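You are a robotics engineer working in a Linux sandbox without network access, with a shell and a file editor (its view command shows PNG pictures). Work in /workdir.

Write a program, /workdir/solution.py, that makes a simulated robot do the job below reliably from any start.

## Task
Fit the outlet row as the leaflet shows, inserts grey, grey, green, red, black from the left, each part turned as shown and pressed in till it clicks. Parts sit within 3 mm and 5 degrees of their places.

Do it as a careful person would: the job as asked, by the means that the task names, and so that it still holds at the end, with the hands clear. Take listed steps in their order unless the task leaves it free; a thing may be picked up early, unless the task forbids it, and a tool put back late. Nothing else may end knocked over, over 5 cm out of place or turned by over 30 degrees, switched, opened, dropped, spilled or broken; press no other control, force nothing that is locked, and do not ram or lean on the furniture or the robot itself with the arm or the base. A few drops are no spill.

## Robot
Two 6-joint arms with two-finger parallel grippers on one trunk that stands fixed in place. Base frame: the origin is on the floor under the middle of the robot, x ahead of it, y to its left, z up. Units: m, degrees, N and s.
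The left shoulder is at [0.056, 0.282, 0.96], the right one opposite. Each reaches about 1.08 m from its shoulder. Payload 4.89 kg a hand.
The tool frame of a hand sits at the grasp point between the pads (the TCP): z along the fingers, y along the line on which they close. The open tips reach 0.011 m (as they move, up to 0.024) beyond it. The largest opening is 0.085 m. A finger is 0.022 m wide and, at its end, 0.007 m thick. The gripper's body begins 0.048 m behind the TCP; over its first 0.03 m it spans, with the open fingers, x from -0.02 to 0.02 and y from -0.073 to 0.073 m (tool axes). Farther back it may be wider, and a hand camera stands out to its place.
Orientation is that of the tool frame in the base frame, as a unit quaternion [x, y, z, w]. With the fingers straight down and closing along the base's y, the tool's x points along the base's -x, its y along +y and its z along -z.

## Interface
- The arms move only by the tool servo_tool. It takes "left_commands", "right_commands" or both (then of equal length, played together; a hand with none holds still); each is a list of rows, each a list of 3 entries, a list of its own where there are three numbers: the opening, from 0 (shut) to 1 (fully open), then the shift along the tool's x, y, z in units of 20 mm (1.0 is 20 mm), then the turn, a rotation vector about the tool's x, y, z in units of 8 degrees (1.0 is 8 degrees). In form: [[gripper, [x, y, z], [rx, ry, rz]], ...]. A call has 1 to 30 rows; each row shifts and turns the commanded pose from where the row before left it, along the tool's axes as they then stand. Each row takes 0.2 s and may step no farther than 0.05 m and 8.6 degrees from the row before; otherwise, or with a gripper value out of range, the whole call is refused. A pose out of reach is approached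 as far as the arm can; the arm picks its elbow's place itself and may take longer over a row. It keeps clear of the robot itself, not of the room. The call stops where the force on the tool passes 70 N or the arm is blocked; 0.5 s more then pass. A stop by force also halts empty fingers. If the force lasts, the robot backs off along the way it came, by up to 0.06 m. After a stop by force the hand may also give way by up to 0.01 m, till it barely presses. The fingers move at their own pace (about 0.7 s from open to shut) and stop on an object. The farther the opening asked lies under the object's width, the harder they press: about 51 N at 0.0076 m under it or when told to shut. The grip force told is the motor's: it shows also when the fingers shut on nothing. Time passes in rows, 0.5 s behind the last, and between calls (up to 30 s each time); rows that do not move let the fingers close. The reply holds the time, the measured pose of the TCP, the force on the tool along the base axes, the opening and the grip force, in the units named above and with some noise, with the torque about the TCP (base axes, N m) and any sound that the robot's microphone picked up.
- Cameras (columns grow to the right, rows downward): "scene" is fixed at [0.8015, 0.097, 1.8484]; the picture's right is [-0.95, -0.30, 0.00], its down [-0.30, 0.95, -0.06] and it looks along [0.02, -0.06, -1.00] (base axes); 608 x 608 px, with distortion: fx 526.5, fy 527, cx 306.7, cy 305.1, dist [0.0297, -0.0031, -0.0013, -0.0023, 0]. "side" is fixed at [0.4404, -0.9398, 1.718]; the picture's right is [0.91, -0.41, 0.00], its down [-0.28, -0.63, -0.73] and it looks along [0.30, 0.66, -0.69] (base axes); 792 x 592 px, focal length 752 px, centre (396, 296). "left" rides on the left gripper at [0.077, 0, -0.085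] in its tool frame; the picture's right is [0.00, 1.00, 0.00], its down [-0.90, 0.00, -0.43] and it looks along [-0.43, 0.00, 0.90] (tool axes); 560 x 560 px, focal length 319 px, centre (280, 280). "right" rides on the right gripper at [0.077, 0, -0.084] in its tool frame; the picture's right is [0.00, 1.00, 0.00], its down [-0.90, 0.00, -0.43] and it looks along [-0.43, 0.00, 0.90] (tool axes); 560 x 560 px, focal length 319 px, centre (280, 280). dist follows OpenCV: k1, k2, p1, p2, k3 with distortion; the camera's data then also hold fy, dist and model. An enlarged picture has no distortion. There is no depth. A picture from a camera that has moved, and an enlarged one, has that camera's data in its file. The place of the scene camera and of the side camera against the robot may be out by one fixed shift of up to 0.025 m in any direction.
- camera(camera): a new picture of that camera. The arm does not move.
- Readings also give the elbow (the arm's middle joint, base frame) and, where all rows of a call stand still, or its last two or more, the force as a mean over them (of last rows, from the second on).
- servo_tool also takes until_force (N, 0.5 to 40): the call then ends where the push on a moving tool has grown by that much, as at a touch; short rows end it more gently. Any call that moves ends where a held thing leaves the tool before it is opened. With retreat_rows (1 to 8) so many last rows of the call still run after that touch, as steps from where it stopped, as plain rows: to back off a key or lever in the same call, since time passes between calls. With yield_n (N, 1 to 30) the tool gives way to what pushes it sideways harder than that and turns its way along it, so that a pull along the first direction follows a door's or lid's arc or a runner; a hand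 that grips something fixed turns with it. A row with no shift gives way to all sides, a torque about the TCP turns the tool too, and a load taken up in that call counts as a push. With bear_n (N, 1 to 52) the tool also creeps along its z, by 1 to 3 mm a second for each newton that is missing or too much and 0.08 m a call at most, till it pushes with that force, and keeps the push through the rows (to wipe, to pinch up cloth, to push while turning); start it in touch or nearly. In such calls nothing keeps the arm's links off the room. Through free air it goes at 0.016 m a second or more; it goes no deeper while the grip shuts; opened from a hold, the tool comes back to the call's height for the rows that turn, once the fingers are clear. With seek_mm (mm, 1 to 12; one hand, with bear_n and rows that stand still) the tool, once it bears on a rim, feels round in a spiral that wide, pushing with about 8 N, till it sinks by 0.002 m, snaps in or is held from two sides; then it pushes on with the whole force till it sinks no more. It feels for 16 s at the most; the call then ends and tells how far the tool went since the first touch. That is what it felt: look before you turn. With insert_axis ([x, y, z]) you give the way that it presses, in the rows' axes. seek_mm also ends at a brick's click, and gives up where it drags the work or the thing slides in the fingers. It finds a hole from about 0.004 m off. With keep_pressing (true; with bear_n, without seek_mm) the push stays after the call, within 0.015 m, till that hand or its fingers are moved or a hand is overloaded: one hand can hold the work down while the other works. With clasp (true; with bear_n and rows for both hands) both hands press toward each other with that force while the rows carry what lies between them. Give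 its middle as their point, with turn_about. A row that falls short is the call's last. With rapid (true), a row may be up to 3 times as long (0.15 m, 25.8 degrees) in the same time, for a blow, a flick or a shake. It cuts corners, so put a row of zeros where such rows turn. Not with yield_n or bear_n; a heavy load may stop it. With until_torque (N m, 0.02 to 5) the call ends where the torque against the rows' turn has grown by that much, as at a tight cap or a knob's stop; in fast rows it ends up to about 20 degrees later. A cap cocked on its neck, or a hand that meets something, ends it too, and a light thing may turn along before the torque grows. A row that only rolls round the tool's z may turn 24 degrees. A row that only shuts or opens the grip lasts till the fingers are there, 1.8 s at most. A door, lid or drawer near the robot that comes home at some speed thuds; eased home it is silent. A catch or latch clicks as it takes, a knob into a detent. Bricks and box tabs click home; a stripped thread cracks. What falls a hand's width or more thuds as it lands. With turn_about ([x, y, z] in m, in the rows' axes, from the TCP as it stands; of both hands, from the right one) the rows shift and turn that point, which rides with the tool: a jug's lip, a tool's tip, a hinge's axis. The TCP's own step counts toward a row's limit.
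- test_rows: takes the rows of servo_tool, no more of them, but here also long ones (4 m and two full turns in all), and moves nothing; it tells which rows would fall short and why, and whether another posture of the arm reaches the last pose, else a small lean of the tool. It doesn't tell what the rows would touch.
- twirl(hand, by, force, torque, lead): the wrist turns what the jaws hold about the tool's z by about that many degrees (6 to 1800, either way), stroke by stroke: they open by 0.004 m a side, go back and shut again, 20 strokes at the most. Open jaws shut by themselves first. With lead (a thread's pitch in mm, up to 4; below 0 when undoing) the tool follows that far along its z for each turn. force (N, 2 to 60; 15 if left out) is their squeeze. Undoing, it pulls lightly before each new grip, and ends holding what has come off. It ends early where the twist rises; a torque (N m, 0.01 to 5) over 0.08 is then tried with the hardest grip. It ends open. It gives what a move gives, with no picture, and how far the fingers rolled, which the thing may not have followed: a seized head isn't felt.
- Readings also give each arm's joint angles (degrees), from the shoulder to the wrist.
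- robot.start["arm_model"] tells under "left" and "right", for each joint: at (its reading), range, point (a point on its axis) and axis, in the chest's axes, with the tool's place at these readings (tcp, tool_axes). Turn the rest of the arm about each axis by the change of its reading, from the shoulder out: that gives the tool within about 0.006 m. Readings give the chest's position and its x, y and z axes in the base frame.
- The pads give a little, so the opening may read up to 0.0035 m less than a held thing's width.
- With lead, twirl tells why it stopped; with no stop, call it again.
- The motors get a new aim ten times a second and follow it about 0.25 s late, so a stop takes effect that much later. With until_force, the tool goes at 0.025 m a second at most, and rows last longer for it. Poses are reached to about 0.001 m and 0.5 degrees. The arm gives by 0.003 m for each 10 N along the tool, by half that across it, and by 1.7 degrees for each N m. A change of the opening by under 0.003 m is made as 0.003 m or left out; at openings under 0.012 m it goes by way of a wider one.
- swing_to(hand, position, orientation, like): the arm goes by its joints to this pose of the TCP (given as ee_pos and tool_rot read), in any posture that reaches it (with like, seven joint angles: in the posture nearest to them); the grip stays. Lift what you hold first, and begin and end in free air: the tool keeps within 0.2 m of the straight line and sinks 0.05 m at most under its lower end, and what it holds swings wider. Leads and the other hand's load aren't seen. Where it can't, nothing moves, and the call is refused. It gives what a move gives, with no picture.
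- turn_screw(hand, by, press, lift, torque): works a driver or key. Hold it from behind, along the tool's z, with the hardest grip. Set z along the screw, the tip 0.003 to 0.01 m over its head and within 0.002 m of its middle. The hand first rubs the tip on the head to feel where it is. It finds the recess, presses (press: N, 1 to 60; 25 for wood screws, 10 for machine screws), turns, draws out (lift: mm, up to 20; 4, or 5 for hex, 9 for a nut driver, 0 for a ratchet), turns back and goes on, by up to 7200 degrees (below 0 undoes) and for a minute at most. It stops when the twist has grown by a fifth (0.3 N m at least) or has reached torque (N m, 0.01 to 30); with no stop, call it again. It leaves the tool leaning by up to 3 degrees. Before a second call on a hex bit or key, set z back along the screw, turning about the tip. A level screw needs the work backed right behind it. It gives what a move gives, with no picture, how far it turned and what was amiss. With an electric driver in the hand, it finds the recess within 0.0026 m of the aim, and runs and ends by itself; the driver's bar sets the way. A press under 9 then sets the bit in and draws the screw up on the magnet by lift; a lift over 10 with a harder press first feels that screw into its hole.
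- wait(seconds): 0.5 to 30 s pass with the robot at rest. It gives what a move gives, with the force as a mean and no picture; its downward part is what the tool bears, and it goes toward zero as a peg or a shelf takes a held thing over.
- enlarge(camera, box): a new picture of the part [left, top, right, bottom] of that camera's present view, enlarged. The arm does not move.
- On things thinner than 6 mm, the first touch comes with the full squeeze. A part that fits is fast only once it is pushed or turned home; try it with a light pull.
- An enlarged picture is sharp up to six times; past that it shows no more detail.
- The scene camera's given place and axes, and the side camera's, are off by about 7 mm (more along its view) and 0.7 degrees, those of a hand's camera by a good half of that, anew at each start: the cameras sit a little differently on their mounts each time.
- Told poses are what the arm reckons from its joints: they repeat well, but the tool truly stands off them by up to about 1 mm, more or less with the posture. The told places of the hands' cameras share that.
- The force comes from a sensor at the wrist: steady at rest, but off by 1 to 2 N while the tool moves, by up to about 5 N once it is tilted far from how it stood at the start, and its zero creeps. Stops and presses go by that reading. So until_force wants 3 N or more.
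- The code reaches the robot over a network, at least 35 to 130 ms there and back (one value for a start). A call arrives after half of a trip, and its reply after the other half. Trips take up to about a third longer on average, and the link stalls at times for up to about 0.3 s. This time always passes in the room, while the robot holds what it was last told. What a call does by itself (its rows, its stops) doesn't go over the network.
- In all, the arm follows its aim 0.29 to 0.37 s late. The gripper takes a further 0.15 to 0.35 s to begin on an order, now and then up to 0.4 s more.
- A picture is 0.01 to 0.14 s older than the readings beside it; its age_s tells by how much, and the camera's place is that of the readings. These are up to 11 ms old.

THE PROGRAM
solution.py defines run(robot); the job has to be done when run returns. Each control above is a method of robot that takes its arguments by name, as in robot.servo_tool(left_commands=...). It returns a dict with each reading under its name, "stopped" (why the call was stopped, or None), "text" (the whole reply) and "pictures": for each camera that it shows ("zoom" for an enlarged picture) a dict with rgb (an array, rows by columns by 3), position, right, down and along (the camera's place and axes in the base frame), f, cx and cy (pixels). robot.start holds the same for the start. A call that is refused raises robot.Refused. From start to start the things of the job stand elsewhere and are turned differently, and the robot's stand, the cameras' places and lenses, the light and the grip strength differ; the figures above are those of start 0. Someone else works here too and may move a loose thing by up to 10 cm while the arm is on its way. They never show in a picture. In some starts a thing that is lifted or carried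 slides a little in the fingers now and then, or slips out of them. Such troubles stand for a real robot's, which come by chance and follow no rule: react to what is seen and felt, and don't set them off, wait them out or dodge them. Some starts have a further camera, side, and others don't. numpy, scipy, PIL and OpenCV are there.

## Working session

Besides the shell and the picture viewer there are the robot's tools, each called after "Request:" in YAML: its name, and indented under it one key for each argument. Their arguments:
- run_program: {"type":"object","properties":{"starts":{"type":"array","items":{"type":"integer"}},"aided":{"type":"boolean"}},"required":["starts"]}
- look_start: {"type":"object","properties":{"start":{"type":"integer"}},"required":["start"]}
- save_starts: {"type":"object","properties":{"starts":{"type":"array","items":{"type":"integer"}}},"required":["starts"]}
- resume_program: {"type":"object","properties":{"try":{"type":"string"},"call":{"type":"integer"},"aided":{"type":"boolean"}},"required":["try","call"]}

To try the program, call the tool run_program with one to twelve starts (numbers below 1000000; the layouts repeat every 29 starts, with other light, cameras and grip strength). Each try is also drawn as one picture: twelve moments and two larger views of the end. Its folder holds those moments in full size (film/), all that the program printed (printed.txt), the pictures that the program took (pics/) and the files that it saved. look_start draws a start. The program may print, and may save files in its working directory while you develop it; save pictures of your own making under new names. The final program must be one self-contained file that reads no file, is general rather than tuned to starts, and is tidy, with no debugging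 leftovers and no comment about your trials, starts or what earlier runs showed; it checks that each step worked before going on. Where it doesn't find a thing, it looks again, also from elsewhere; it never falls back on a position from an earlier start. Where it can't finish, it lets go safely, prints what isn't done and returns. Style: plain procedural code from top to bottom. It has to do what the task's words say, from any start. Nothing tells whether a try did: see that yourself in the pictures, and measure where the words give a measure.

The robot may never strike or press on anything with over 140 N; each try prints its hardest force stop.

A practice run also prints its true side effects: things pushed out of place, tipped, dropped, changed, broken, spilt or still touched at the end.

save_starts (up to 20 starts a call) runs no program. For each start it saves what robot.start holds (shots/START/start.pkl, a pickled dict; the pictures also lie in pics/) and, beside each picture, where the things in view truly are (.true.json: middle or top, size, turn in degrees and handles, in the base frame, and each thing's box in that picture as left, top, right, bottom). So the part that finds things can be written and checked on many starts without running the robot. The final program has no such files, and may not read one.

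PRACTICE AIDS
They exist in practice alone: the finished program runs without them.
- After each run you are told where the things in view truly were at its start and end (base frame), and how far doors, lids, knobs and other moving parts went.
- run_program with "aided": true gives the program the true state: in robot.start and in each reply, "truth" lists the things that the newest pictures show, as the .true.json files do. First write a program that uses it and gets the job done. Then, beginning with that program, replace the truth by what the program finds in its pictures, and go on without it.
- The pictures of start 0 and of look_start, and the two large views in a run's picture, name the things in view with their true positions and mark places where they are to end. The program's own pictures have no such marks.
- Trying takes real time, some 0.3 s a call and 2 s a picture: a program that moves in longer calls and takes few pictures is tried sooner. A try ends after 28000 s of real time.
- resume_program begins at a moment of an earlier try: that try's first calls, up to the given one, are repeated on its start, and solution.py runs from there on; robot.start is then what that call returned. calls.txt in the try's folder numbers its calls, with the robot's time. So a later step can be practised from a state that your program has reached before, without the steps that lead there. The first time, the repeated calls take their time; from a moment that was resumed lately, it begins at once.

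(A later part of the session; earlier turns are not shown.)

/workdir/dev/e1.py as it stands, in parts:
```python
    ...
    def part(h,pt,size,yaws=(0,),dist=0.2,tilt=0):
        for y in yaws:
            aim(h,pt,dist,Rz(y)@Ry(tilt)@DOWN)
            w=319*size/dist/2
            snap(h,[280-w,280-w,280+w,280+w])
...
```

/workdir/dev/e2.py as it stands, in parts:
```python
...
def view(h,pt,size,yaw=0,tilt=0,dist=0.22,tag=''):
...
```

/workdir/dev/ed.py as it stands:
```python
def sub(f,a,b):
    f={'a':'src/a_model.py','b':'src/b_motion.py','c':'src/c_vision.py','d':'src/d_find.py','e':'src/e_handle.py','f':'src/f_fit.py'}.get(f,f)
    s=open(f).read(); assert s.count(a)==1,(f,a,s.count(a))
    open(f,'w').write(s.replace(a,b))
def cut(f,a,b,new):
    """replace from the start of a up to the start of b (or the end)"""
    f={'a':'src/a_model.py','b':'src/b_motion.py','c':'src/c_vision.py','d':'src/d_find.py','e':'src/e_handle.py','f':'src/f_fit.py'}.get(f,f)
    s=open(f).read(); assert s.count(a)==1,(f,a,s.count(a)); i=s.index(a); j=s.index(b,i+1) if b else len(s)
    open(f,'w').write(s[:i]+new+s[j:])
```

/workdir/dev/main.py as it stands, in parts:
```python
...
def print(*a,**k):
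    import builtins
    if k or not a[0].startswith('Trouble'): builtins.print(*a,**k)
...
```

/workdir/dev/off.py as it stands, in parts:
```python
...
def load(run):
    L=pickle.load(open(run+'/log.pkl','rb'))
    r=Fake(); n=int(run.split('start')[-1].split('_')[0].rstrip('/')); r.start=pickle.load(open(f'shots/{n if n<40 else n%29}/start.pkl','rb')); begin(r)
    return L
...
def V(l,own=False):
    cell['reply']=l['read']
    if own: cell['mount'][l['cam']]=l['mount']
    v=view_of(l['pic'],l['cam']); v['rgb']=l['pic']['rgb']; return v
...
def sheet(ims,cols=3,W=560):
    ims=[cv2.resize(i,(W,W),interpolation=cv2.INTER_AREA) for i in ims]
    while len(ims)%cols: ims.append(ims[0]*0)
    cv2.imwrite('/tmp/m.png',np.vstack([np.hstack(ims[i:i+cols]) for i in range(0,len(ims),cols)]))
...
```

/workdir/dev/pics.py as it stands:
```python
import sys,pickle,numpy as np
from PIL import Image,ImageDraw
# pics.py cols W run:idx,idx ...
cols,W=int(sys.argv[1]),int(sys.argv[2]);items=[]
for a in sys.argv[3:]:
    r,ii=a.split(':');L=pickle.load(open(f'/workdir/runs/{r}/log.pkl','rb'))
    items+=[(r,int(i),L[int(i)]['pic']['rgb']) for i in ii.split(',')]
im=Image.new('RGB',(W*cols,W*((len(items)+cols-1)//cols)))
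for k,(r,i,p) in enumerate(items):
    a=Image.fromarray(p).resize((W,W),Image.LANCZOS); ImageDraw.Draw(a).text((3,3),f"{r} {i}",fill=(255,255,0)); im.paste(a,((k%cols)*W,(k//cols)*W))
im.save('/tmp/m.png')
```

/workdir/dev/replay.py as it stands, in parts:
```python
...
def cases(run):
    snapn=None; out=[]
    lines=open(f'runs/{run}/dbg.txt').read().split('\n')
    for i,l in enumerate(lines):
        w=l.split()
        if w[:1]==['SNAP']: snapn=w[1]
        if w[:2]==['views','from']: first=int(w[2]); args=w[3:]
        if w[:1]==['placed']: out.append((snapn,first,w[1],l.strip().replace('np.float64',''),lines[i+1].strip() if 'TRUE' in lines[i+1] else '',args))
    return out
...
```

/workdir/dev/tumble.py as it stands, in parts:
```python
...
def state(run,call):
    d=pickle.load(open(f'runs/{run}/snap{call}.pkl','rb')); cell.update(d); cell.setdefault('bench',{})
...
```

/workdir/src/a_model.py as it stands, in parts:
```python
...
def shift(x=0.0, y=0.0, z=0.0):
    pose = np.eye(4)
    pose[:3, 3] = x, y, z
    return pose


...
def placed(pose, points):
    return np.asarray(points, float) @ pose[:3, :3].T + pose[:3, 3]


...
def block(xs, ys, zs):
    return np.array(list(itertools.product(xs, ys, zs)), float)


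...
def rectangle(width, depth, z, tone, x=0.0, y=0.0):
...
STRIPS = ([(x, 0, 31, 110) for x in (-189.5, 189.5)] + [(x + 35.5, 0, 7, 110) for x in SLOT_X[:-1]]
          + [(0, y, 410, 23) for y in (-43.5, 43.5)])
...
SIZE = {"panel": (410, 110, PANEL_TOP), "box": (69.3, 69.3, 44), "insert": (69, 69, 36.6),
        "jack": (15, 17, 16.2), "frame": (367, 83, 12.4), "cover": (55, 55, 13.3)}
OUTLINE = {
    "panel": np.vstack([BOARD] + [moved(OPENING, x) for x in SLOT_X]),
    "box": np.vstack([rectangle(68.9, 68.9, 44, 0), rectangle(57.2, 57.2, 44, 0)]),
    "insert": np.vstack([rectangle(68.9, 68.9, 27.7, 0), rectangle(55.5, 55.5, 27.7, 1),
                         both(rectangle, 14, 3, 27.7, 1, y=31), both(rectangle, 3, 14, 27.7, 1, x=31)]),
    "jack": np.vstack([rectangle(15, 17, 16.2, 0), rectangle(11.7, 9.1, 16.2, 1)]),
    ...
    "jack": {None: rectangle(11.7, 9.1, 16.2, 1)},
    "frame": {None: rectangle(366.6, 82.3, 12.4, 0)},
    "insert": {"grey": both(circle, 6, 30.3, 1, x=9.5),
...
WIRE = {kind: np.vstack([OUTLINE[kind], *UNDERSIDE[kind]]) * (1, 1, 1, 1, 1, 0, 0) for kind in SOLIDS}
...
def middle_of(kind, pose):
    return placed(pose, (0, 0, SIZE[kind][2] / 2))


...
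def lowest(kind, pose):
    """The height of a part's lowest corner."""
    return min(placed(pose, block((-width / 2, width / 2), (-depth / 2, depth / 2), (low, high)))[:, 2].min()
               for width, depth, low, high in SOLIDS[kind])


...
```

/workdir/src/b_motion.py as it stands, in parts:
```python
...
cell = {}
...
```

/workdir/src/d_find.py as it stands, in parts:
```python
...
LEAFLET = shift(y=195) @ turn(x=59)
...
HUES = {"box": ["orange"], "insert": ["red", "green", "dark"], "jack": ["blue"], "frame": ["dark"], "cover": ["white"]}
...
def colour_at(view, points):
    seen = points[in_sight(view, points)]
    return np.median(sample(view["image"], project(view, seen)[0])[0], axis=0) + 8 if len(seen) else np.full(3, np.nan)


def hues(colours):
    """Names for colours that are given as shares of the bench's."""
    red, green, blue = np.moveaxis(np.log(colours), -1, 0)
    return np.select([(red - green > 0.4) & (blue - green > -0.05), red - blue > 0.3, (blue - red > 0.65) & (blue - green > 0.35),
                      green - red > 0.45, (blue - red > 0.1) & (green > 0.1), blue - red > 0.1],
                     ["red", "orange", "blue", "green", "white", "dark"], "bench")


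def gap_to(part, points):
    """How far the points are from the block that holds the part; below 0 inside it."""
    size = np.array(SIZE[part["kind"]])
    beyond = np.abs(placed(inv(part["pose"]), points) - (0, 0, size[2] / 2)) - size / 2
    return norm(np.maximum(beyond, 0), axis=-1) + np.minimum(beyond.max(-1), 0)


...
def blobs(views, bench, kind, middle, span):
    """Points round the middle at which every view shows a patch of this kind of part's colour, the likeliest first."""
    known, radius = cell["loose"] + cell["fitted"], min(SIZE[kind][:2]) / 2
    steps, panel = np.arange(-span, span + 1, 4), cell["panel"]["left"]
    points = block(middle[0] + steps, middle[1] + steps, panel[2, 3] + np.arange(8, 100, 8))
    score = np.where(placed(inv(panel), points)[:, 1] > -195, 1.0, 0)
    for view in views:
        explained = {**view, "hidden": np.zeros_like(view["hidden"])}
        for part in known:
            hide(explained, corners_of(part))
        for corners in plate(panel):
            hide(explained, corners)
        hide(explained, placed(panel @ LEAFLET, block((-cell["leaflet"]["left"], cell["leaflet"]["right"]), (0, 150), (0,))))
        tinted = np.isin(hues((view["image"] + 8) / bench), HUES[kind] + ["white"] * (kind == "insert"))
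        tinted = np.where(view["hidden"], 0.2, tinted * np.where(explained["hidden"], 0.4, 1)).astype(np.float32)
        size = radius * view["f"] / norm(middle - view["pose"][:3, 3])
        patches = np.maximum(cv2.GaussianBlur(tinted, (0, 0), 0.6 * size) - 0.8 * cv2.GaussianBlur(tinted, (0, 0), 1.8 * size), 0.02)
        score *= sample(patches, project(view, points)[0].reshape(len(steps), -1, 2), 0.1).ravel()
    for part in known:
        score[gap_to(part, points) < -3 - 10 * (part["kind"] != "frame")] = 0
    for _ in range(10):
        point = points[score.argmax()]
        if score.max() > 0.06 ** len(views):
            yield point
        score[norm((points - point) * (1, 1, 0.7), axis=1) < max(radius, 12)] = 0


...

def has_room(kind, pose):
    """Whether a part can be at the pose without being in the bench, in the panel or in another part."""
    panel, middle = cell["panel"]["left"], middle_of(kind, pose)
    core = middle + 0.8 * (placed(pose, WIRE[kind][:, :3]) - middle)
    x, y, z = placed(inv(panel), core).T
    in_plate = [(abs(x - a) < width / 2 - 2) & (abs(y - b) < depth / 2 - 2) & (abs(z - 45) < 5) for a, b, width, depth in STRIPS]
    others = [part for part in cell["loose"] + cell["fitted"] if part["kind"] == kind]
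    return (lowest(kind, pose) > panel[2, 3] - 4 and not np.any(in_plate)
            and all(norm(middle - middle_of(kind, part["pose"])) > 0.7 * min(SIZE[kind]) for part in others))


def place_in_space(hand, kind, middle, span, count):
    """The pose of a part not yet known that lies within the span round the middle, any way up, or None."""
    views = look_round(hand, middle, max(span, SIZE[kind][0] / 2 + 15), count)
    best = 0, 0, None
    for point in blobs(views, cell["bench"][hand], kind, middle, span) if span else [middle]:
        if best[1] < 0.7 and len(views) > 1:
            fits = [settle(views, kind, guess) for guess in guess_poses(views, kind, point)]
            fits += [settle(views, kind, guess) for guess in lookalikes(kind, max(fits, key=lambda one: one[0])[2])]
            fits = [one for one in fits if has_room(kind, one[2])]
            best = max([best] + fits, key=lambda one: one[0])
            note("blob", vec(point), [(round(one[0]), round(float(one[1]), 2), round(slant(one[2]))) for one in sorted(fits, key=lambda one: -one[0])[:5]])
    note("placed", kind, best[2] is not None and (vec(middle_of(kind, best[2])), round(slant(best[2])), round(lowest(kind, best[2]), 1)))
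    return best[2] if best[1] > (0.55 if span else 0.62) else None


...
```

```bash
cd /workdir; sed 's/np.float64//g' runs/037_start140/dbg.txt | sed -n "/TROUBLE 567/,/TROUBLE 621/p" | cut -c1-150 | head -50; echo; sed 's/np.float64//g' runs/037_start132/dbg.txt | grep -v blob | grep -B4 -A28 "TROUBLE 396" | cut -c1-150; python dev/pics.py 4 400 037_start140:138,139,140,147 037_start132:87,88,91,96
```

```text
TROUBLE 567 138 the cover slipped out of the fingers
SNAP 568 ('cover', 'grey', -71.0)
  blob [924.0 95.4 771.9] [(-15, 0.37, 124), (-18, 0.36, 124), (-19, 0.37, 56), (-20, 0.35, 56), (-20, 0.37, 56)]
  blob [900.0 87.4 795.9] [(-21, 0.37, 56), (-21, 0.37, 57), (-24, 0.34, 123), (-27, 0.35, 56), (-35, 0.27, 43)]
  blob [940.0 111.4 747.9] []
  blob [708.0 79.4 747.9] [(-66, 0.12, 89), (-67, 0.02, 95), (-67, 0.06, 87), (-68, 0.06, 34), (-71, 0.05, 19)]
  blob [940.0 79.4 747.9] []
  blob [876.0 79.4 811.9] [(-3, 0.44, 56), (-20, 0.36, 30)]
  blob [916.0 67.4 771.9] [(-13, 0.39, 56), (-15, 0.39, 56), (-22, 0.35, 124), (-23, 0.34, 56), (-25, 0.33, 124)]
  blob [908.0 115.4 787.9] [(-12, 0.4, 56), (-15, 0.39, 57), (-16, 0.39, 65), (-22, 0.35, 123), (-26, 0.33, 123)]
  blob [700.0 75.4 787.9] [(-36, 0.04, 69), (-41, 0.02, 106), (-42, 0.07, 93), (-44, 0.05, 85), (-44, 0.04, 84)]
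  blob [900.0 87.4 755.9] [(-18, 0.37, 56), (-20, 0.35, 56), (-24, 0.35, 56)]
  placed cover False
  blob [938.0 -48.6 835.9] [(22, 0.53, 128), (21, 0.53, 128), (20, 0.63, 52), (18, 0.63, 44), (18, 0.41, 130)]
  blob [1066.0 -24.6 747.9] [(17, 0.61, 57), (3, 0.47, 127)]
  blob [1042.0 -16.6 763.9] [(28, 0.72, 52), (27, 0.71, 52), (23, 0.66, 55), (14, 0.58, 62), (4, 0.47, 119)]
  placed cover ('[1027.0 -36.8 773.7]', 52, (743.8))
  blob [1027.0 -36.8 773.7] [(-7, 0.39, 136), (-7, 0.39, 136), (-7, 0.4, 40), (-11, 0.35, 44), (-17, 0.31, 138)]
  placed cover False
  blob [989.0 128.0 803.9] [(41, 0.69, 44), (35, 0.7, 136), (32, 0.69, 136), (31, 0.7, 138), (30, 0.67, 137)]
  blob [1005.0 104.0 787.9] [(20, 0.58, 131), (17, 0.55, 130), (9, 0.51, 130), (8, 0.48, 135), (7, 0.48, 140)]
  blob [965.0 120.0 827.9] [(34, 0.7, 41), (34, 0.68, 41), (34, 0.68, 140), (31, 0.67, 40), (30, 0.54, 43)]
  blob [1005.0 148.0 787.9] [(31, 0.66, 135), (30, 0.63, 45), (25, 0.63, 135), (24, 0.62, 134), (22, 0.6, 134)]
  blob [981.0 100.0 811.9] [(23, 0.5, 46), (21, 0.58, 42), (17, 0.56, 42), (15, 0.54, 137), (14, 0.55, 40)]
  blob [1005.0 76.0 787.9] [(18, 0.51, 123), (17, 0.51, 53), (17, 0.52, 115), (13, 0.49, 124), (9, 0.51, 47)]
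  blob [973.0 148.0 819.9] [(30, 0.64, 41), (27, 0.65, 138), (27, 0.62, 42), (26, 0.61, 41), (23, 0.62, 42)]
  blob [981.0 72.0 811.9] [(28, 0.48, 43), (24, 0.45, 43), (22, 0.46, 41), (18, 0.4, 42), (17, 0.47, 45)]
  blob [957.0 92.0 835.9] [(32, 0.55, 44), (27, 0.51, 44), (16, 0.4, 133), (16, 0.46, 43), (13, 0.37, 135)]
  blob [989.0 168.0 803.9] [(28, 0.66, 141), (25, 0.64, 141), (19, 0.59, 39), (19, 0.59, 137), (7, 0.49, 48)]
  placed cover ('[1006.4 122.4 827.8]', 44, (802.7))
  blob [1006.4 122.4 827.8] [(30, 0.69, 47), (29, 0.68, 133), (28, 0.66, 132), (28, 0.67, 133), (17, 0.58, 43)]
  placed cover ('[1024.0 141.6 809.4]', 47, (778.3))
  inspect left cover grey [1053.6 169.8 739.9] yaw -98.7 [0.54 0.   1.  ] [1.54]
  roll left 47 -> 30 [1011.1 155.2 829.9] yaw -16.6 tilt [-19.3 26.2] -> [680.3 157.7 775.7] yaw -90.1 tilt [0.1 40.5]
  gripped 52.0 0.0 [-0.0 0.4 0.2]
TROUBLE 606 154 the fingers did not close on the cover
SNAP 607 ('cover', 'grey', -71.0)
  blob [1067.0 194.2 763.9] []
  blob [1047.0 206.2 787.9] [(-6, 0.42, 53), (-8, 0.42, 57), (-12, 0.4, 99), (-13, 0.41, 150), (-14, 0.37, 137)]
  blob [1079.0 194.2 803.9] [(-4, 0.43, 41), (-4, 0.43, 139), (-5, 0.43, 132), (-5, 0.42, 44), (-7, 0.41, 43)]
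  blob [1059.0 170.2 747.9] [(41, 0.68, 137), (40, 0.67, 137), (26, 0.62, 43), (9, 0.49, 32)]
  blob [1039.0 182.2 771.9] [(8, 0.47, 119), (2, 0.46, 33), (-8, 0.4, 58), (-20, 0.39, 153), (-22, 0.39, 102)]
  blob [1067.0 222.2 771.9] [(0, 0.45, 81), (-1, 0.45, 81), (-17, 0.38, 81), (-23, 0.35, 81), (-24, 0.35, 81)]
  blob [1023.0 198.2 803.9] [(7, 0.48, 149), (5, 0.47, 61), (4, 0.47, 31), (2, 0.46, 151), (1, 0.45, 150)]
  blob [1067.0 182.2 835.9] [(13, 0.38, 53), (13, 0.52, 45), (11, 0.36, 53), (11, 0.4, 103), (6, 0.37, 149)]
  blob [855.0 194.2 787.9] []
  blob [983.0 134.2 835.9] [(19, 0.28, 58), (15, 0.29, 121), (13, 0.28, 56), (11, 0.29, 59), (11, 0.47, 127)]
  placed cover ('[1072.6 155.4 769.0]', 137, (741.3))
  blob [1072.6 155.4 769.0] [(35, 0.71, 137), (35, 0.71, 137), (32, 0.71, 43), (23, 0.62, 137), (21, 0.59, 46)]
  placed cover ('[1065.6 134.3 791.5]', 137, (761.5))

  left over 0.1 [-0.4 -0.6 0.1]
SNAP 394 ('frame', None, 0.0)
  direct right 15 [934.9 -35.5 771.0] yaw -1.3 tilt [-14.8 0.3]
  inspect right frame None [942.6 -0.9 740.1] yaw -91.2 [0.97 0.44] []
TROUBLE 396 88 the frame is not where it was
SNAP 397 ('frame', None, 0.0)
  placed frame ('[942.4 -0.4 746.6]', 0, (740.3))
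  placed frame ('[942.4 -0.5 746.6]', 0, (740.3))
  inspect right frame None [942.2 -0.9 740.2] yaw -91.2 [0.92 0.19] []
  inspect right frame None [942.2 -0.5 740.3] yaw -91.2 [0.91 0.19] []
  placed frame ('[941.1 -0.4 745.4]', 1, (738.3))
  placed frame ('[941.1 -0.3 745.3]', 0, (738.8))
  inspect left frame None [940.4 0.2 739.9] yaw -91.4 [0.98 0.12] []
  inspect left frame None [940.5 0.1 739.9] yaw -91.3 [0.99 0.12] []
  placed frame ('[940.8 -0.2 745.6]', 0, (739.4))
  placed frame ('[941.0 -0.2 745.4]', 0, (738.9))
  inspect left frame None [940.1 0.1 739.8] yaw -91.4 [0.95 0.25] []
  inspect left frame None [940.4 -0.1 739.7] yaw -91.2 [0.98 0.25] []
  placed frame ('[856.1 -10.1 824.6]', 52, (787.7))
  placed frame ('[837.9 -3.8 841.0]', 48, (804.7))
  inspect left frame None [940.3 -0.3 739.6] yaw -91.3 [0.84 0.44] []
  inspect left cover grey [1038.0 52.1 739.8] yaw -101.1 [0.5 0.  1. ] [1.5]
  placed frame ('[942.4 -0.5 746.3]', 0, (739.9))
  placed frame ('[942.6 -0.2 746.3]', 0, (740.0))
  inspect right frame None [942.2 -1.1 740.2] yaw -91.2 [0.98 0.19] []
  inspect right frame None [942.0 -1.1 740.4] yaw -91.1 [0.92 0.19] []
  placed frame ('[942.5 -0.6 746.6]', 0, (740.4))
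  placed frame ('[942.5 -0.4 746.3]', 0, (740.0))
  inspect right frame None [942.0 -1.0 740.2] yaw -91.2 [0.95 0.19] []
  inspect right frame None [941.8 -1.1 740.4] yaw -91.1 [0.9  0.25] []
  inspect right frame None [942.2 -0.1 740.0] yaw -91.3 [0.99 1.  ] []
  inspect right cover grey [1043.6 -44.5 740.1] yaw -1.0 [0.5 0.  1. ] [1.5]
  direct right 15 [935.1 -35.5 771.0] yaw -1.3 tilt [-14.8 0.3]
```

View /tmp/m.png

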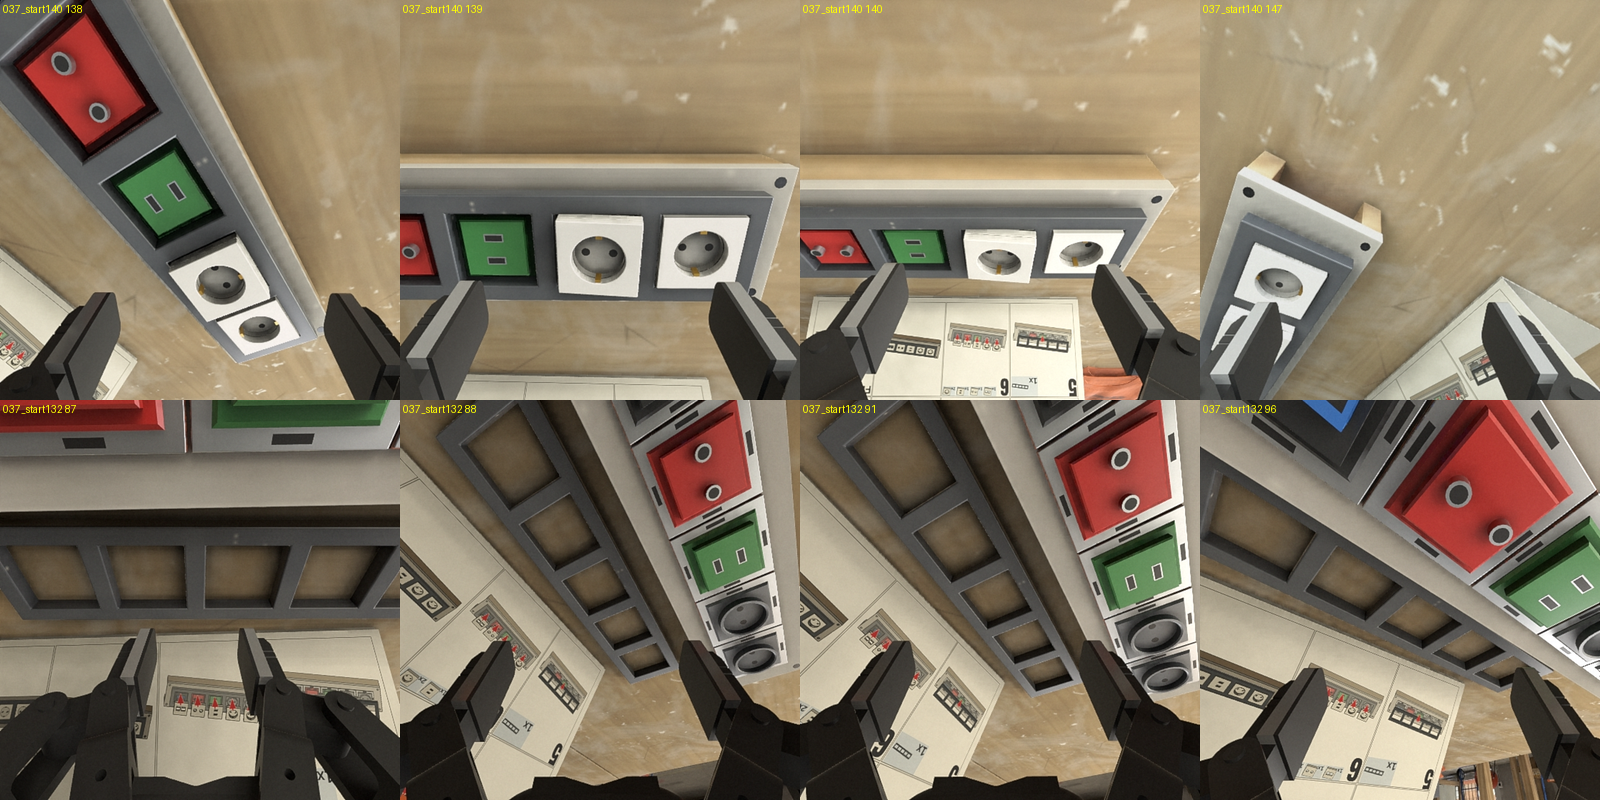

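```bash
cd /workdir; cat dev/off.py dev/tumble.py dev/replay.py; sed -n 60,72p runs/037_start119/calls.txt | cut -c1-200
```

```text
import pickle,sys,glob,json,time,os
os.chdir('/workdir')
def note(*a): pass
for f in sorted(glob.glob('src/[a-z]_*.py')): exec(compile(open(f).read(),f,'exec'))
class Fake: pass
def load(run):
    L=pickle.load(open(run+'/log.pkl','rb'))
    r=Fake(); n=int(run.split('start')[-1].split('_')[0].rstrip('/')); r.start=pickle.load(open(f'shots/{n if n<40 else n%29}/start.pkl','rb')); begin(r)
    return L
def truth(run):
    n=int(run.split('start')[-1].split('_')[0].rstrip('/'))%29
    return json.load(open(f'shots/{n}/pics/000_scene.true.json'))['things']
def V(l,own=False):
    cell['reply']=l['read']
    if own: cell['mount'][l['cam']]=l['mount']
    v=view_of(l['pic'],l['cam']); v['rgb']=l['pic']['rgb']; return v
def fmt(p): return f"{np.round(p[:3,3],2)} yaw {heading(p):.2f} tilt {np.round(np.degrees(p[:2,2]),2)}"
def overlay(v,items=(),mask=True):
    im=v['rgb'][...,::-1].copy()
    if mask:
        cs,_=cv2.findContours(v['hidden'],cv2.RETR_LIST,cv2.CHAIN_APPROX_SIMPLE); cv2.drawContours(im,cs,-1,(255,0,255),1)
    for e,p in items:
        for u in project(v,placed(p,e[:,:3]))[0]: cv2.circle(im,tuple(int(round(a*16)) for a in np.clip(u,-999,2000)),16,(0,255,0),-1,cv2.LINE_AA,4)
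    return im
def sheet(ims,cols=3,W=560):
    ims=[cv2.resize(i,(W,W),interpolation=cv2.INTER_AREA) for i in ims]
    while len(ims)%cols: ims.append(ims[0]*0)
    cv2.imwrite('/tmp/m.png',np.vstack([np.hstack(ims[i:i+cols]) for i in range(0,len(ims),cols)]))
def flat(v,pose,z,half=45,res=0.125):
    """Picture resampled on the plane at height z of the part's frame; rows are +y downward, columns +x."""
    s=np.arange(-half,half+1e-6,res);X,Y=np.meshgrid(s,s)
    im=sample(np.ascontiguousarray(v['rgb']),project(v,placed(pose,np.dstack([X,Y,np.full_like(X,z)])))[0])
    return im[...,::-1].copy()
def profile(v,pose,z,axis,lo,hi,off,w=3):
    s=np.arange(lo,hi,0.02);o=np.linspace(off-w,off+w,9);S,O=np.meshgrid(s,o)
    P=np.dstack([S,O,np.full_like(S,z)] if axis==0 else [O,S,np.full_like(S,z)])
    pr=sample(v['image'],project(v,placed(pose,P))[0]).mean(0)
    pr=cv2.GaussianBlur(pr,(1,0),sigmaX=0.1,sigmaY=4)
    d=np.gradient(pr,axis=0)*50;m=norm(d,axis=1)
    return [(round(float(s[i]),2),int(m[i]*np.sign(d[i].sum()))) for i in range(1,len(s)-1) if m[i]>m[i-1] and m[i]>=m[i+1] and m[i]>12]
exec(open('dev/off.py').read())
def vec(v,n=1): return '['+' '.join(f'{a:.{n}f}' for a in v)+']'
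def note(*a): print('  ',*a)
def state(run,call):
    d=pickle.load(open(f'runs/{run}/snap{call}.pkl','rb')); cell.update(d); cell.setdefault('bench',{})
def snap_after(run,logidx):
    c=None
    for l in open(f'runs/{run}/dbg.txt'):
        w=l.split()
        if w and w[0]=='TROUBLE' and int(w[2])<=logidx: c='next'
        if w and w[0]=='SNAP' and c=='next': c=w[1]
    return c
def bench_of(L,hand):
    l=[l for l in L if l['cam']==hand and l['pic']['f']<400][1]
    return colour_at(V(l,True),placed(cell['panel'][hand], block(range(-450, 451, 10), range(-160, 171, 10), (0,))))
def wire_items(v,kind,p): return [(WIRE[kind][facing(kind,placed(inv(p),v['pose'][:3,3]))],p)] if p is not None else []
# replay every place_in_space of a run offline: python dev/replay.py RUN
exec(open('dev/tumble.py').read())
import re
def cases(run):
    snapn=None; out=[]
    lines=open(f'runs/{run}/dbg.txt').read().split('\n')
    for i,l in enumerate(lines):
        w=l.split()
        if w[:1]==['SNAP']: snapn=w[1]
        if w[:2]==['views','from']: first=int(w[2]); args=w[3:]
        if w[:1]==['placed']: out.append((snapn,first,w[1],l.strip().replace('np.float64',''),lines[i+1].strip() if 'TRUE' in lines[i+1] else '',args))
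    return out
if __name__=='__main__' and len(sys.argv)>1:
  for run in sys.argv[1:]:
    L=load('runs/'+run); note=lambda *a: NOTES.append(a)
    for snapn,first,kind,old,true,args in cases(run):
        state(run,snapn); hand=L[first]['cam']; NOTES=[]
        n=5 if true or (args and float(args[-1])==0) else 3
        views=[V(l,True) for l in L[first:first+n] if l['pic']['f']>=319 and l['cam']==hand]
        a=np.array([v['pose'][:3,3] for v in views]); d=[]
        for l in L[first:first+n]:
            cell['reply']=l['read']; d.append((tool(hand)@np.r_[LENS+250*LENS_AXIS,1])[:3])
        mid=np.median(d,0)
        if cell['lost'] is None:
            c=[p for p in cell['loose'] if p['kind']==kind]; 
        look_round=lambda *a: views
        t=time.time(); p=place_in_space(hand,kind,mid,0 if n==5 else 120,n)
        best=max([f for a in NOTES if a[0]=='blob' for f in a[2]] or [0])
        other=[f for a in NOTES if a[0]=='blob' for f in a[2] if abs(f[2]-best[2])>20][:1] if best else ''
        print(first,n,kind,len(NOTES)-1,'blobs',best,other,NOTES[-1][2] and NOTES[-1][2][0],'| was',old[7+len(kind):][:32],'|',true[5:].split('[',1)[-1][:34],flush=True)
60 80.4 s enlarge
61 80.6 s enlarge
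62 82.5 s servo_tool
63 82.6 s camera
64 87.4 s servo_tool
65 92.6 s servo_tool
66 93.7 s servo_tool
67 99.1 s servo_tool
68 102.4 s servo_tool
69 103.9 s servo_tool
70 105.0 s servo_tool
71 105.1 s enlarge
72 106.5 s servo_tool
```

```bash
cd /workdir; cat > /tmp/t.py <<'E'
exec(open('dev/tumble.py').read())
run='037_start140'; L=load('runs/'+run); state(run,568)
views=[V(l,True) for l in L[138:141]]; bench=cell['bench'][L[138]['cam']]; print(bench, L[138]['cam'])
ims=[]
col={'red':(0,0,255),'orange':(0,128,255),'blue':(255,0,0),'green':(0,255,0),'white':(255,255,255),'dark':(90,90,90),'bench':(0,0,0)}
for v in views:
    h=hues((v['image']+8)/bench); im=np.zeros(h.shape+(3,),np.uint8)
    for k,c in col.items(): im[h==k]=c
    ims.append(im); print(colour_at(v,placed(shift(820,73,821),block((-24,24),range(-20,20,4),(0,))))/bench)
sheet(ims,3,400)
E
python /tmp/t.py
```

```text
[140.53084  118.189926  91.05557 ] right
[1.6886699 1.9781493 2.4454443]
[1.6115558 1.8887304 2.3263159]
[1.7942669 2.10185   2.5886822]
```

View /tmp/m.png

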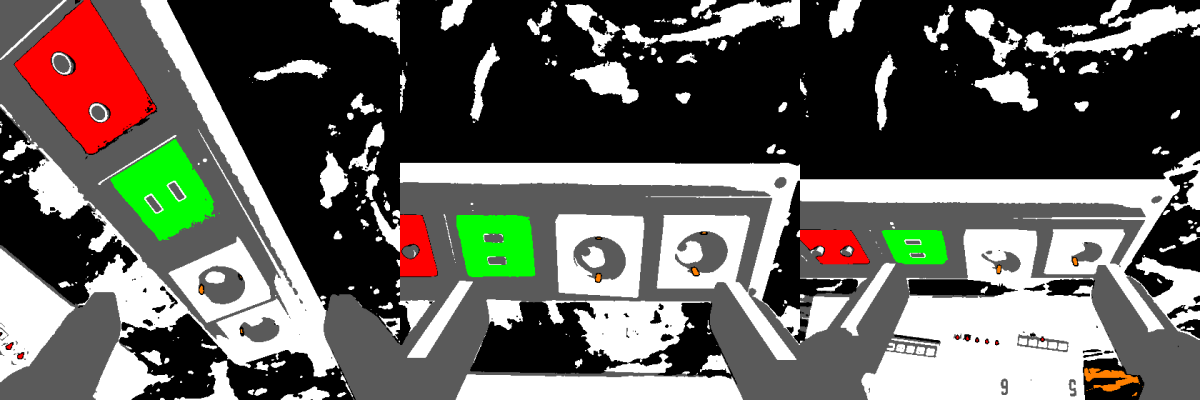

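```bash
cd /workdir; rm -rf /tmp/src_037; cp -r src /tmp/src_037; python - <<'E'
exec(open('dev/ed.py').read())
sub('a','''"frame": {None: rectangle(366.6, 82.3, 12.4, 0)},''','''"frame": {None: OUTLINE["frame"]},''')
sub('d','''    score = np.where(placed(inv(panel), points)[:, 1] > -195, 1.0, 0)
''','''    nearness = np.exp(-(norm(points[:, :2] - middle[:2], axis=1) / 35) ** 2)
    score = np.where(placed(inv(panel), points)[:, 1] > -195, 1 + 6 * nearness, 0)
''')
sub('d','''        tinted = np.isin(hues((view["image"] + 8) / bench), HUES[kind] + ["white"] * (kind == "insert"))
        tinted = np.where(view["hidden"], 0.2, tinted * np.where(explained["hidden"], 0.4, 1)).astype(np.float32)
        size = radius * view["f"] / norm(middle - view["pose"][:3, 3])
''','''        size = radius * view["f"] / norm(middle - view["pose"][:3, 3])
        tinted = np.isin(hues((view["image"] + 8) / bench), HUES[kind] + ["white"] * (kind == "insert")).astype(np.uint8)
        for contour in cv2.findContours(tinted, cv2.RETR_LIST, cv2.CHAIN_APPROX_SIMPLE)[0]:
            if cv2.contourArea(contour) < 3 * size ** 2:
                cv2.fillPoly(tinted, [contour], 1)
        tinted = np.where(view["hidden"], 0.2, tinted * np.where(explained["hidden"], 0.4, 1)).astype(np.float32)
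''')
cut('d','def has_room(kind, pose):','def place_in_space','''def has_room(kind, pose):
    """Whether a part can be at the pose without being in the bench, the panel, the leaflet or one of its like."""
    panel, middle = cell["panel"]["left"], middle_of(kind, pose)
    core = middle + 0.8 * (placed(pose, WIRE[kind][:, :3]) - middle)
    x, y, z = placed(inv(panel), core).T
    in_plate = [(abs(x - a) < width / 2 - 2) & (abs(y - b) < depth / 2 - 2) & (abs(z - 45) < 5) for a, b, width, depth in STRIPS]
    x, _, z = placed(inv(panel @ LEAFLET), middle)
    in_leaflet = z < 5 and 10 - cell["leaflet"]["left"] < x < cell["leaflet"]["right"] - 10
    others = [part for part in cell["loose"] + cell["fitted"] if part["kind"] == kind]
    return (lowest(kind, pose) > panel[2, 3] - 4 and not np.any(in_plate) and not in_leaflet
            and all(norm(middle - middle_of(kind, part["pose"])) > 0.7 * min(SIZE[kind]) for part in others))


def is_borne(kind, pose):
    """Whether a part at the pose has its middle over what it touches of the bench, the panel and the other parts."""
    panel, points = cell["panel"]["left"], placed(pose, WIRE[kind][:, :3])
    gaps = [gap_to(part, points) for part in cell["loose"] + cell["fitted"] + [{"kind": "panel", "pose": panel}]]
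    touching = points[np.min(gaps + [points[:, 2] - panel[2, 3]], axis=0) < 5, :2].astype(np.float32)
    return len(touching) > 0 and cv2.pointPolygonTest(cv2.convexHull(touching), middle_of(kind, pose)[:2].tolist(), True) > -12


''')
sub('d','''fits = [one for one in fits if has_room(kind, one[2])]''','''fits = [one for one in fits if has_room(kind, one[2]) and is_borne(kind, one[2])]''')
E
cat > /tmp/t.py <<'E'
exec(open('dev/tumble.py').read())
run='037_start140'; L=load('runs/'+run); state(run,568)
for a,b,mid,span in ((138,141,(820,71,770),120),(141,144,(950,71,770),120),(149,152,(885,184,770),120)):
    views=[V(l,True) for l in L[a:b]]; look_round=lambda *a: views
    t=time.time(); place_in_space(L[a]['cam'],'cover',np.array(mid,float),span,3); print(time.time()-t)
E
python /tmp/t.py | sed 's/np.float64//g' | cut -c1-120
```

```text
   blob [920.0 95.0 771.9] [(-15, 0.37, 124), (-16, 0.36, 124), (-18, 0.37, 56), (-19, 0.37, 56), (-22, 0.35, 56)]
   blob [940.0 107.0 747.9] []
   blob [896.0 87.0 795.9] [(-8, 0.41, 56), (-13, 0.39, 56), (-21, 0.37, 56), (-25, 0.33, 123), (-41, 0.27, 46)]
   blob [872.0 79.0 811.9] [(-6, 0.42, 56), (-22, 0.37, 56), (-25, 0.35, 56)]
   blob [816.0 71.0 819.9] [(120, 0.98, 5), (120, 0.98, 5), (120, 0.98, 5), (63, 0.63, 175), (60, 0.73, 8)]
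   placed cover ('[819.7 72.6 814.3]', 5, (805.0))
2.917106866836548
   blob [946.0 87.0 747.9] []
   blob [922.0 87.0 771.9] []
   blob [966.0 107.0 747.9] [(-11, 0.41, 46), (-24, 0.31, 135), (-27, 0.31, 135), (-30, 0.29, 136)]
   blob [938.0 111.0 763.9] [(-55, 0.19, 65)]
   blob [930.0 63.0 755.9] [(-30, 0.31, 16)]
   blob [898.0 79.0 787.9] [(-12, 0.4, 60), (-13, 0.38, 122), (-23, 0.34, 120)]
   blob [974.0 79.0 747.9] [(-15, 0.36, 139), (-27, 0.31, 43)]
   blob [902.0 107.0 779.9] [(-14, 0.38, 122), (-17, 0.38, 58), (-20, 0.37, 58), (-33, 0.31, 58)]
   blob [946.0 79.0 787.9] []
   blob [994.0 103.0 747.9] []
   placed cover False
5.497844457626343
   blob [853.0 152.0 747.9] [(17, 0.34, 21), (0, 0.26, 162), (-8, 0.2, 162)]
   blob [833.0 148.0 795.9] [(8, 0.27, 160), (1, 0.23, 124), (-1, 0.25, 122), (-5, 0.22, 134), (-6, 0.19, 148)]
   blob [833.0 132.0 747.9] [(19, 0.38, 6), (8, 0.3, 173), (0, 0.25, 171)]
   blob [817.0 148.0 827.9] [(9, 0.28, 178), (4, 0.24, 159), (2, 0.23, 151), (1, 0.26, 152), (1, 0.24, 126)]
   blob [813.0 128.0 795.9] [(8, 0.29, 160), (-8, 0.2, 116)]
   blob [861.0 124.0 747.9] [(-1, 0.26, 164), (-2, 0.25, 165)]
   blob [817.0 112.0 763.9] [(20, 0.35, 110), (18, 0.36, 20), (3, 0.28, 176), (-2, 0.16, 110), (-5, 0.21, 155)]
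   blob [1001.0 116.0 835.9] []
   blob [1005.0 184.0 803.9] []
   blob [813.0 152.0 755.9] [(19, 0.38, 6), (18, 0.36, 6), (18, 0.38, 6), (17, 0.37, 5), (14, 0.31, 86)]
   placed cover ('[828.6 90.4 765.3]', 110, (735.9))
6.557771921157837
```

```bash
cd /workdir; python - <<'E'
exec(open('dev/ed.py').read())
sub('d','''        tinted = np.isin(hues((view["image"] + 8) / bench), HUES[kind] + ["white"] * (kind == "insert")).astype(np.uint8)
''','''        colours = (view["image"] + 8) / bench
        tinted = np.isin(hues(colours), HUES[kind] + ["white"] * (kind == "insert")).astype(np.uint8)
''')
sub('d','''        tinted = np.where(view["hidden"], 0.2, tinted * np.where(explained["hidden"], 0.4, 1)).astype(np.float32)
''','''        weight = np.minimum(norm(np.log(colours), axis=2) / 0.7, 1) * np.where(explained["hidden"], 0.4, 1)
        tinted = np.where(view["hidden"], 0.2, tinted * weight).astype(np.float32)
''')
E
python /tmp/t.py | sed 's/np.float64//g' | cut -c1-120 | head -4; python dev/replay.py 035_start4 035_start9 2>&1 | sed 's/np.float64//g' | awk '$2==3' | cut -c1-130
```

```text
   blob [708.0 79.0 747.9] [(-54, 0.06, 79), (-63, 0.04, 78), (-67, 0.02, 67), (-71, 0.02, 95), (-80, 0.09, 66)]
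   blob [812.0 75.0 819.9] [(120, 0.98, 5), (120, 0.98, 5), (120, 0.98, 5), (63, 0.63, 175), (62, 0.73, 8)]
   placed cover ('[819.7 72.6 814.3]', 5, (805.0))
1.6434814929962158
36 3 cover 1 blobs (132, 0.96, 90) [] [719.6 -389.2 767.1] | was  ('[719.6 -389.2 767.1]', 90, (7 | 
45 3 cover 1 blobs (194, 0.97, 180) [] [720.0 -385.4 746.4] | was  ('[720.0 -385.4 746.4]', 180, ( | 
55 3 cover 1 blobs (140, 0.97, 90) [] [719.9 -389.3 767.2] | was  ('[719.9 -389.3 767.2]', 90, (7 | 
64 3 cover 1 blobs (128, 0.99, 0) [] [719.6 -390.5 746.2] | was  ('[719.6 -390.5 746.2]', 0, (73 | 
75 3 insert 1 blobs (271, 0.92, 1) [] [821.0 315.6 758.1] | was  ('[821.0 315.6 758.2]', 1, (739 | 
85 3 box 1 blobs (222, 0.84, 85) [] [692.2 0.0 772.4] | was  ('[692.2 0.0 772.4]', 85, (739. | 
94 3 box 1 blobs (255, 0.93, 1) [(104, 0.67, 180)] [691.0 3.9 761.7] | was  ('[691.0 3.9 761.7]', 1, (739.4 | 
104 3 jack 1 blobs (44, 0.87, 91) [] [700.2 -209.0 746.8] | was  ('[700.2 -209.0 746.8]', 91, (7 | 
113 3 jack 1 blobs (56, 0.95, 1) [] [699.6 -216.4 747.6] | was  ('[699.6 -216.4 747.6]', 1, (73 | 
36 3 cover 1 blobs (131, 0.94, 90) [] [680.5 -314.7 768.3] | was  ('[680.5 -314.7 768.3]', 90, (7 | 
45 3 cover 1 blobs (176, 0.92, 180) [] [681.2 -310.4 747.5] | was  ('[681.3 -310.3 747.5]', 180, ( | 
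54 3 cover 1 blobs (129, 0.95, 90) [] [680.6 -314.2 768.3] | was  ('[680.6 -314.2 768.3]', 90, (7 | 
63 3 cover 1 blobs (127, 0.99, 0) [] [680.6 -316.7 747.5] | was  ('[680.6 -316.7 747.5]', 0, (74 | 
73 3 box 10 blobs (18, 0.5, 61) [(-14, 0.42, 92)] [703.2 -80.9 795.3] | was  ('[690.6 -90.2 774.0]', 86, (74 | 
82 3 box 1 blobs (234, 0.95, 179) [] [694.6 -89.8 763.0] | was  ('[694.6 -89.8 763.0]', 179, (7 | 
91 3 box 1 blobs (229, 0.92, 85) [] [690.9 -91.0 774.0] | was  ('[690.9 -91.0 774.0]', 85, (74 | 
100 3 box 1 blobs (252, 0.93, 0) [] [689.7 -91.9 763.0] | was  ('[689.7 -91.9 763.0]', 0, (740 | 
110 3 insert 1 blobs (254, 0.89, 0) [] [746.6 268.2 758.2] | was  ('[746.6 268.2 758.2]', 0, (739 | 
```

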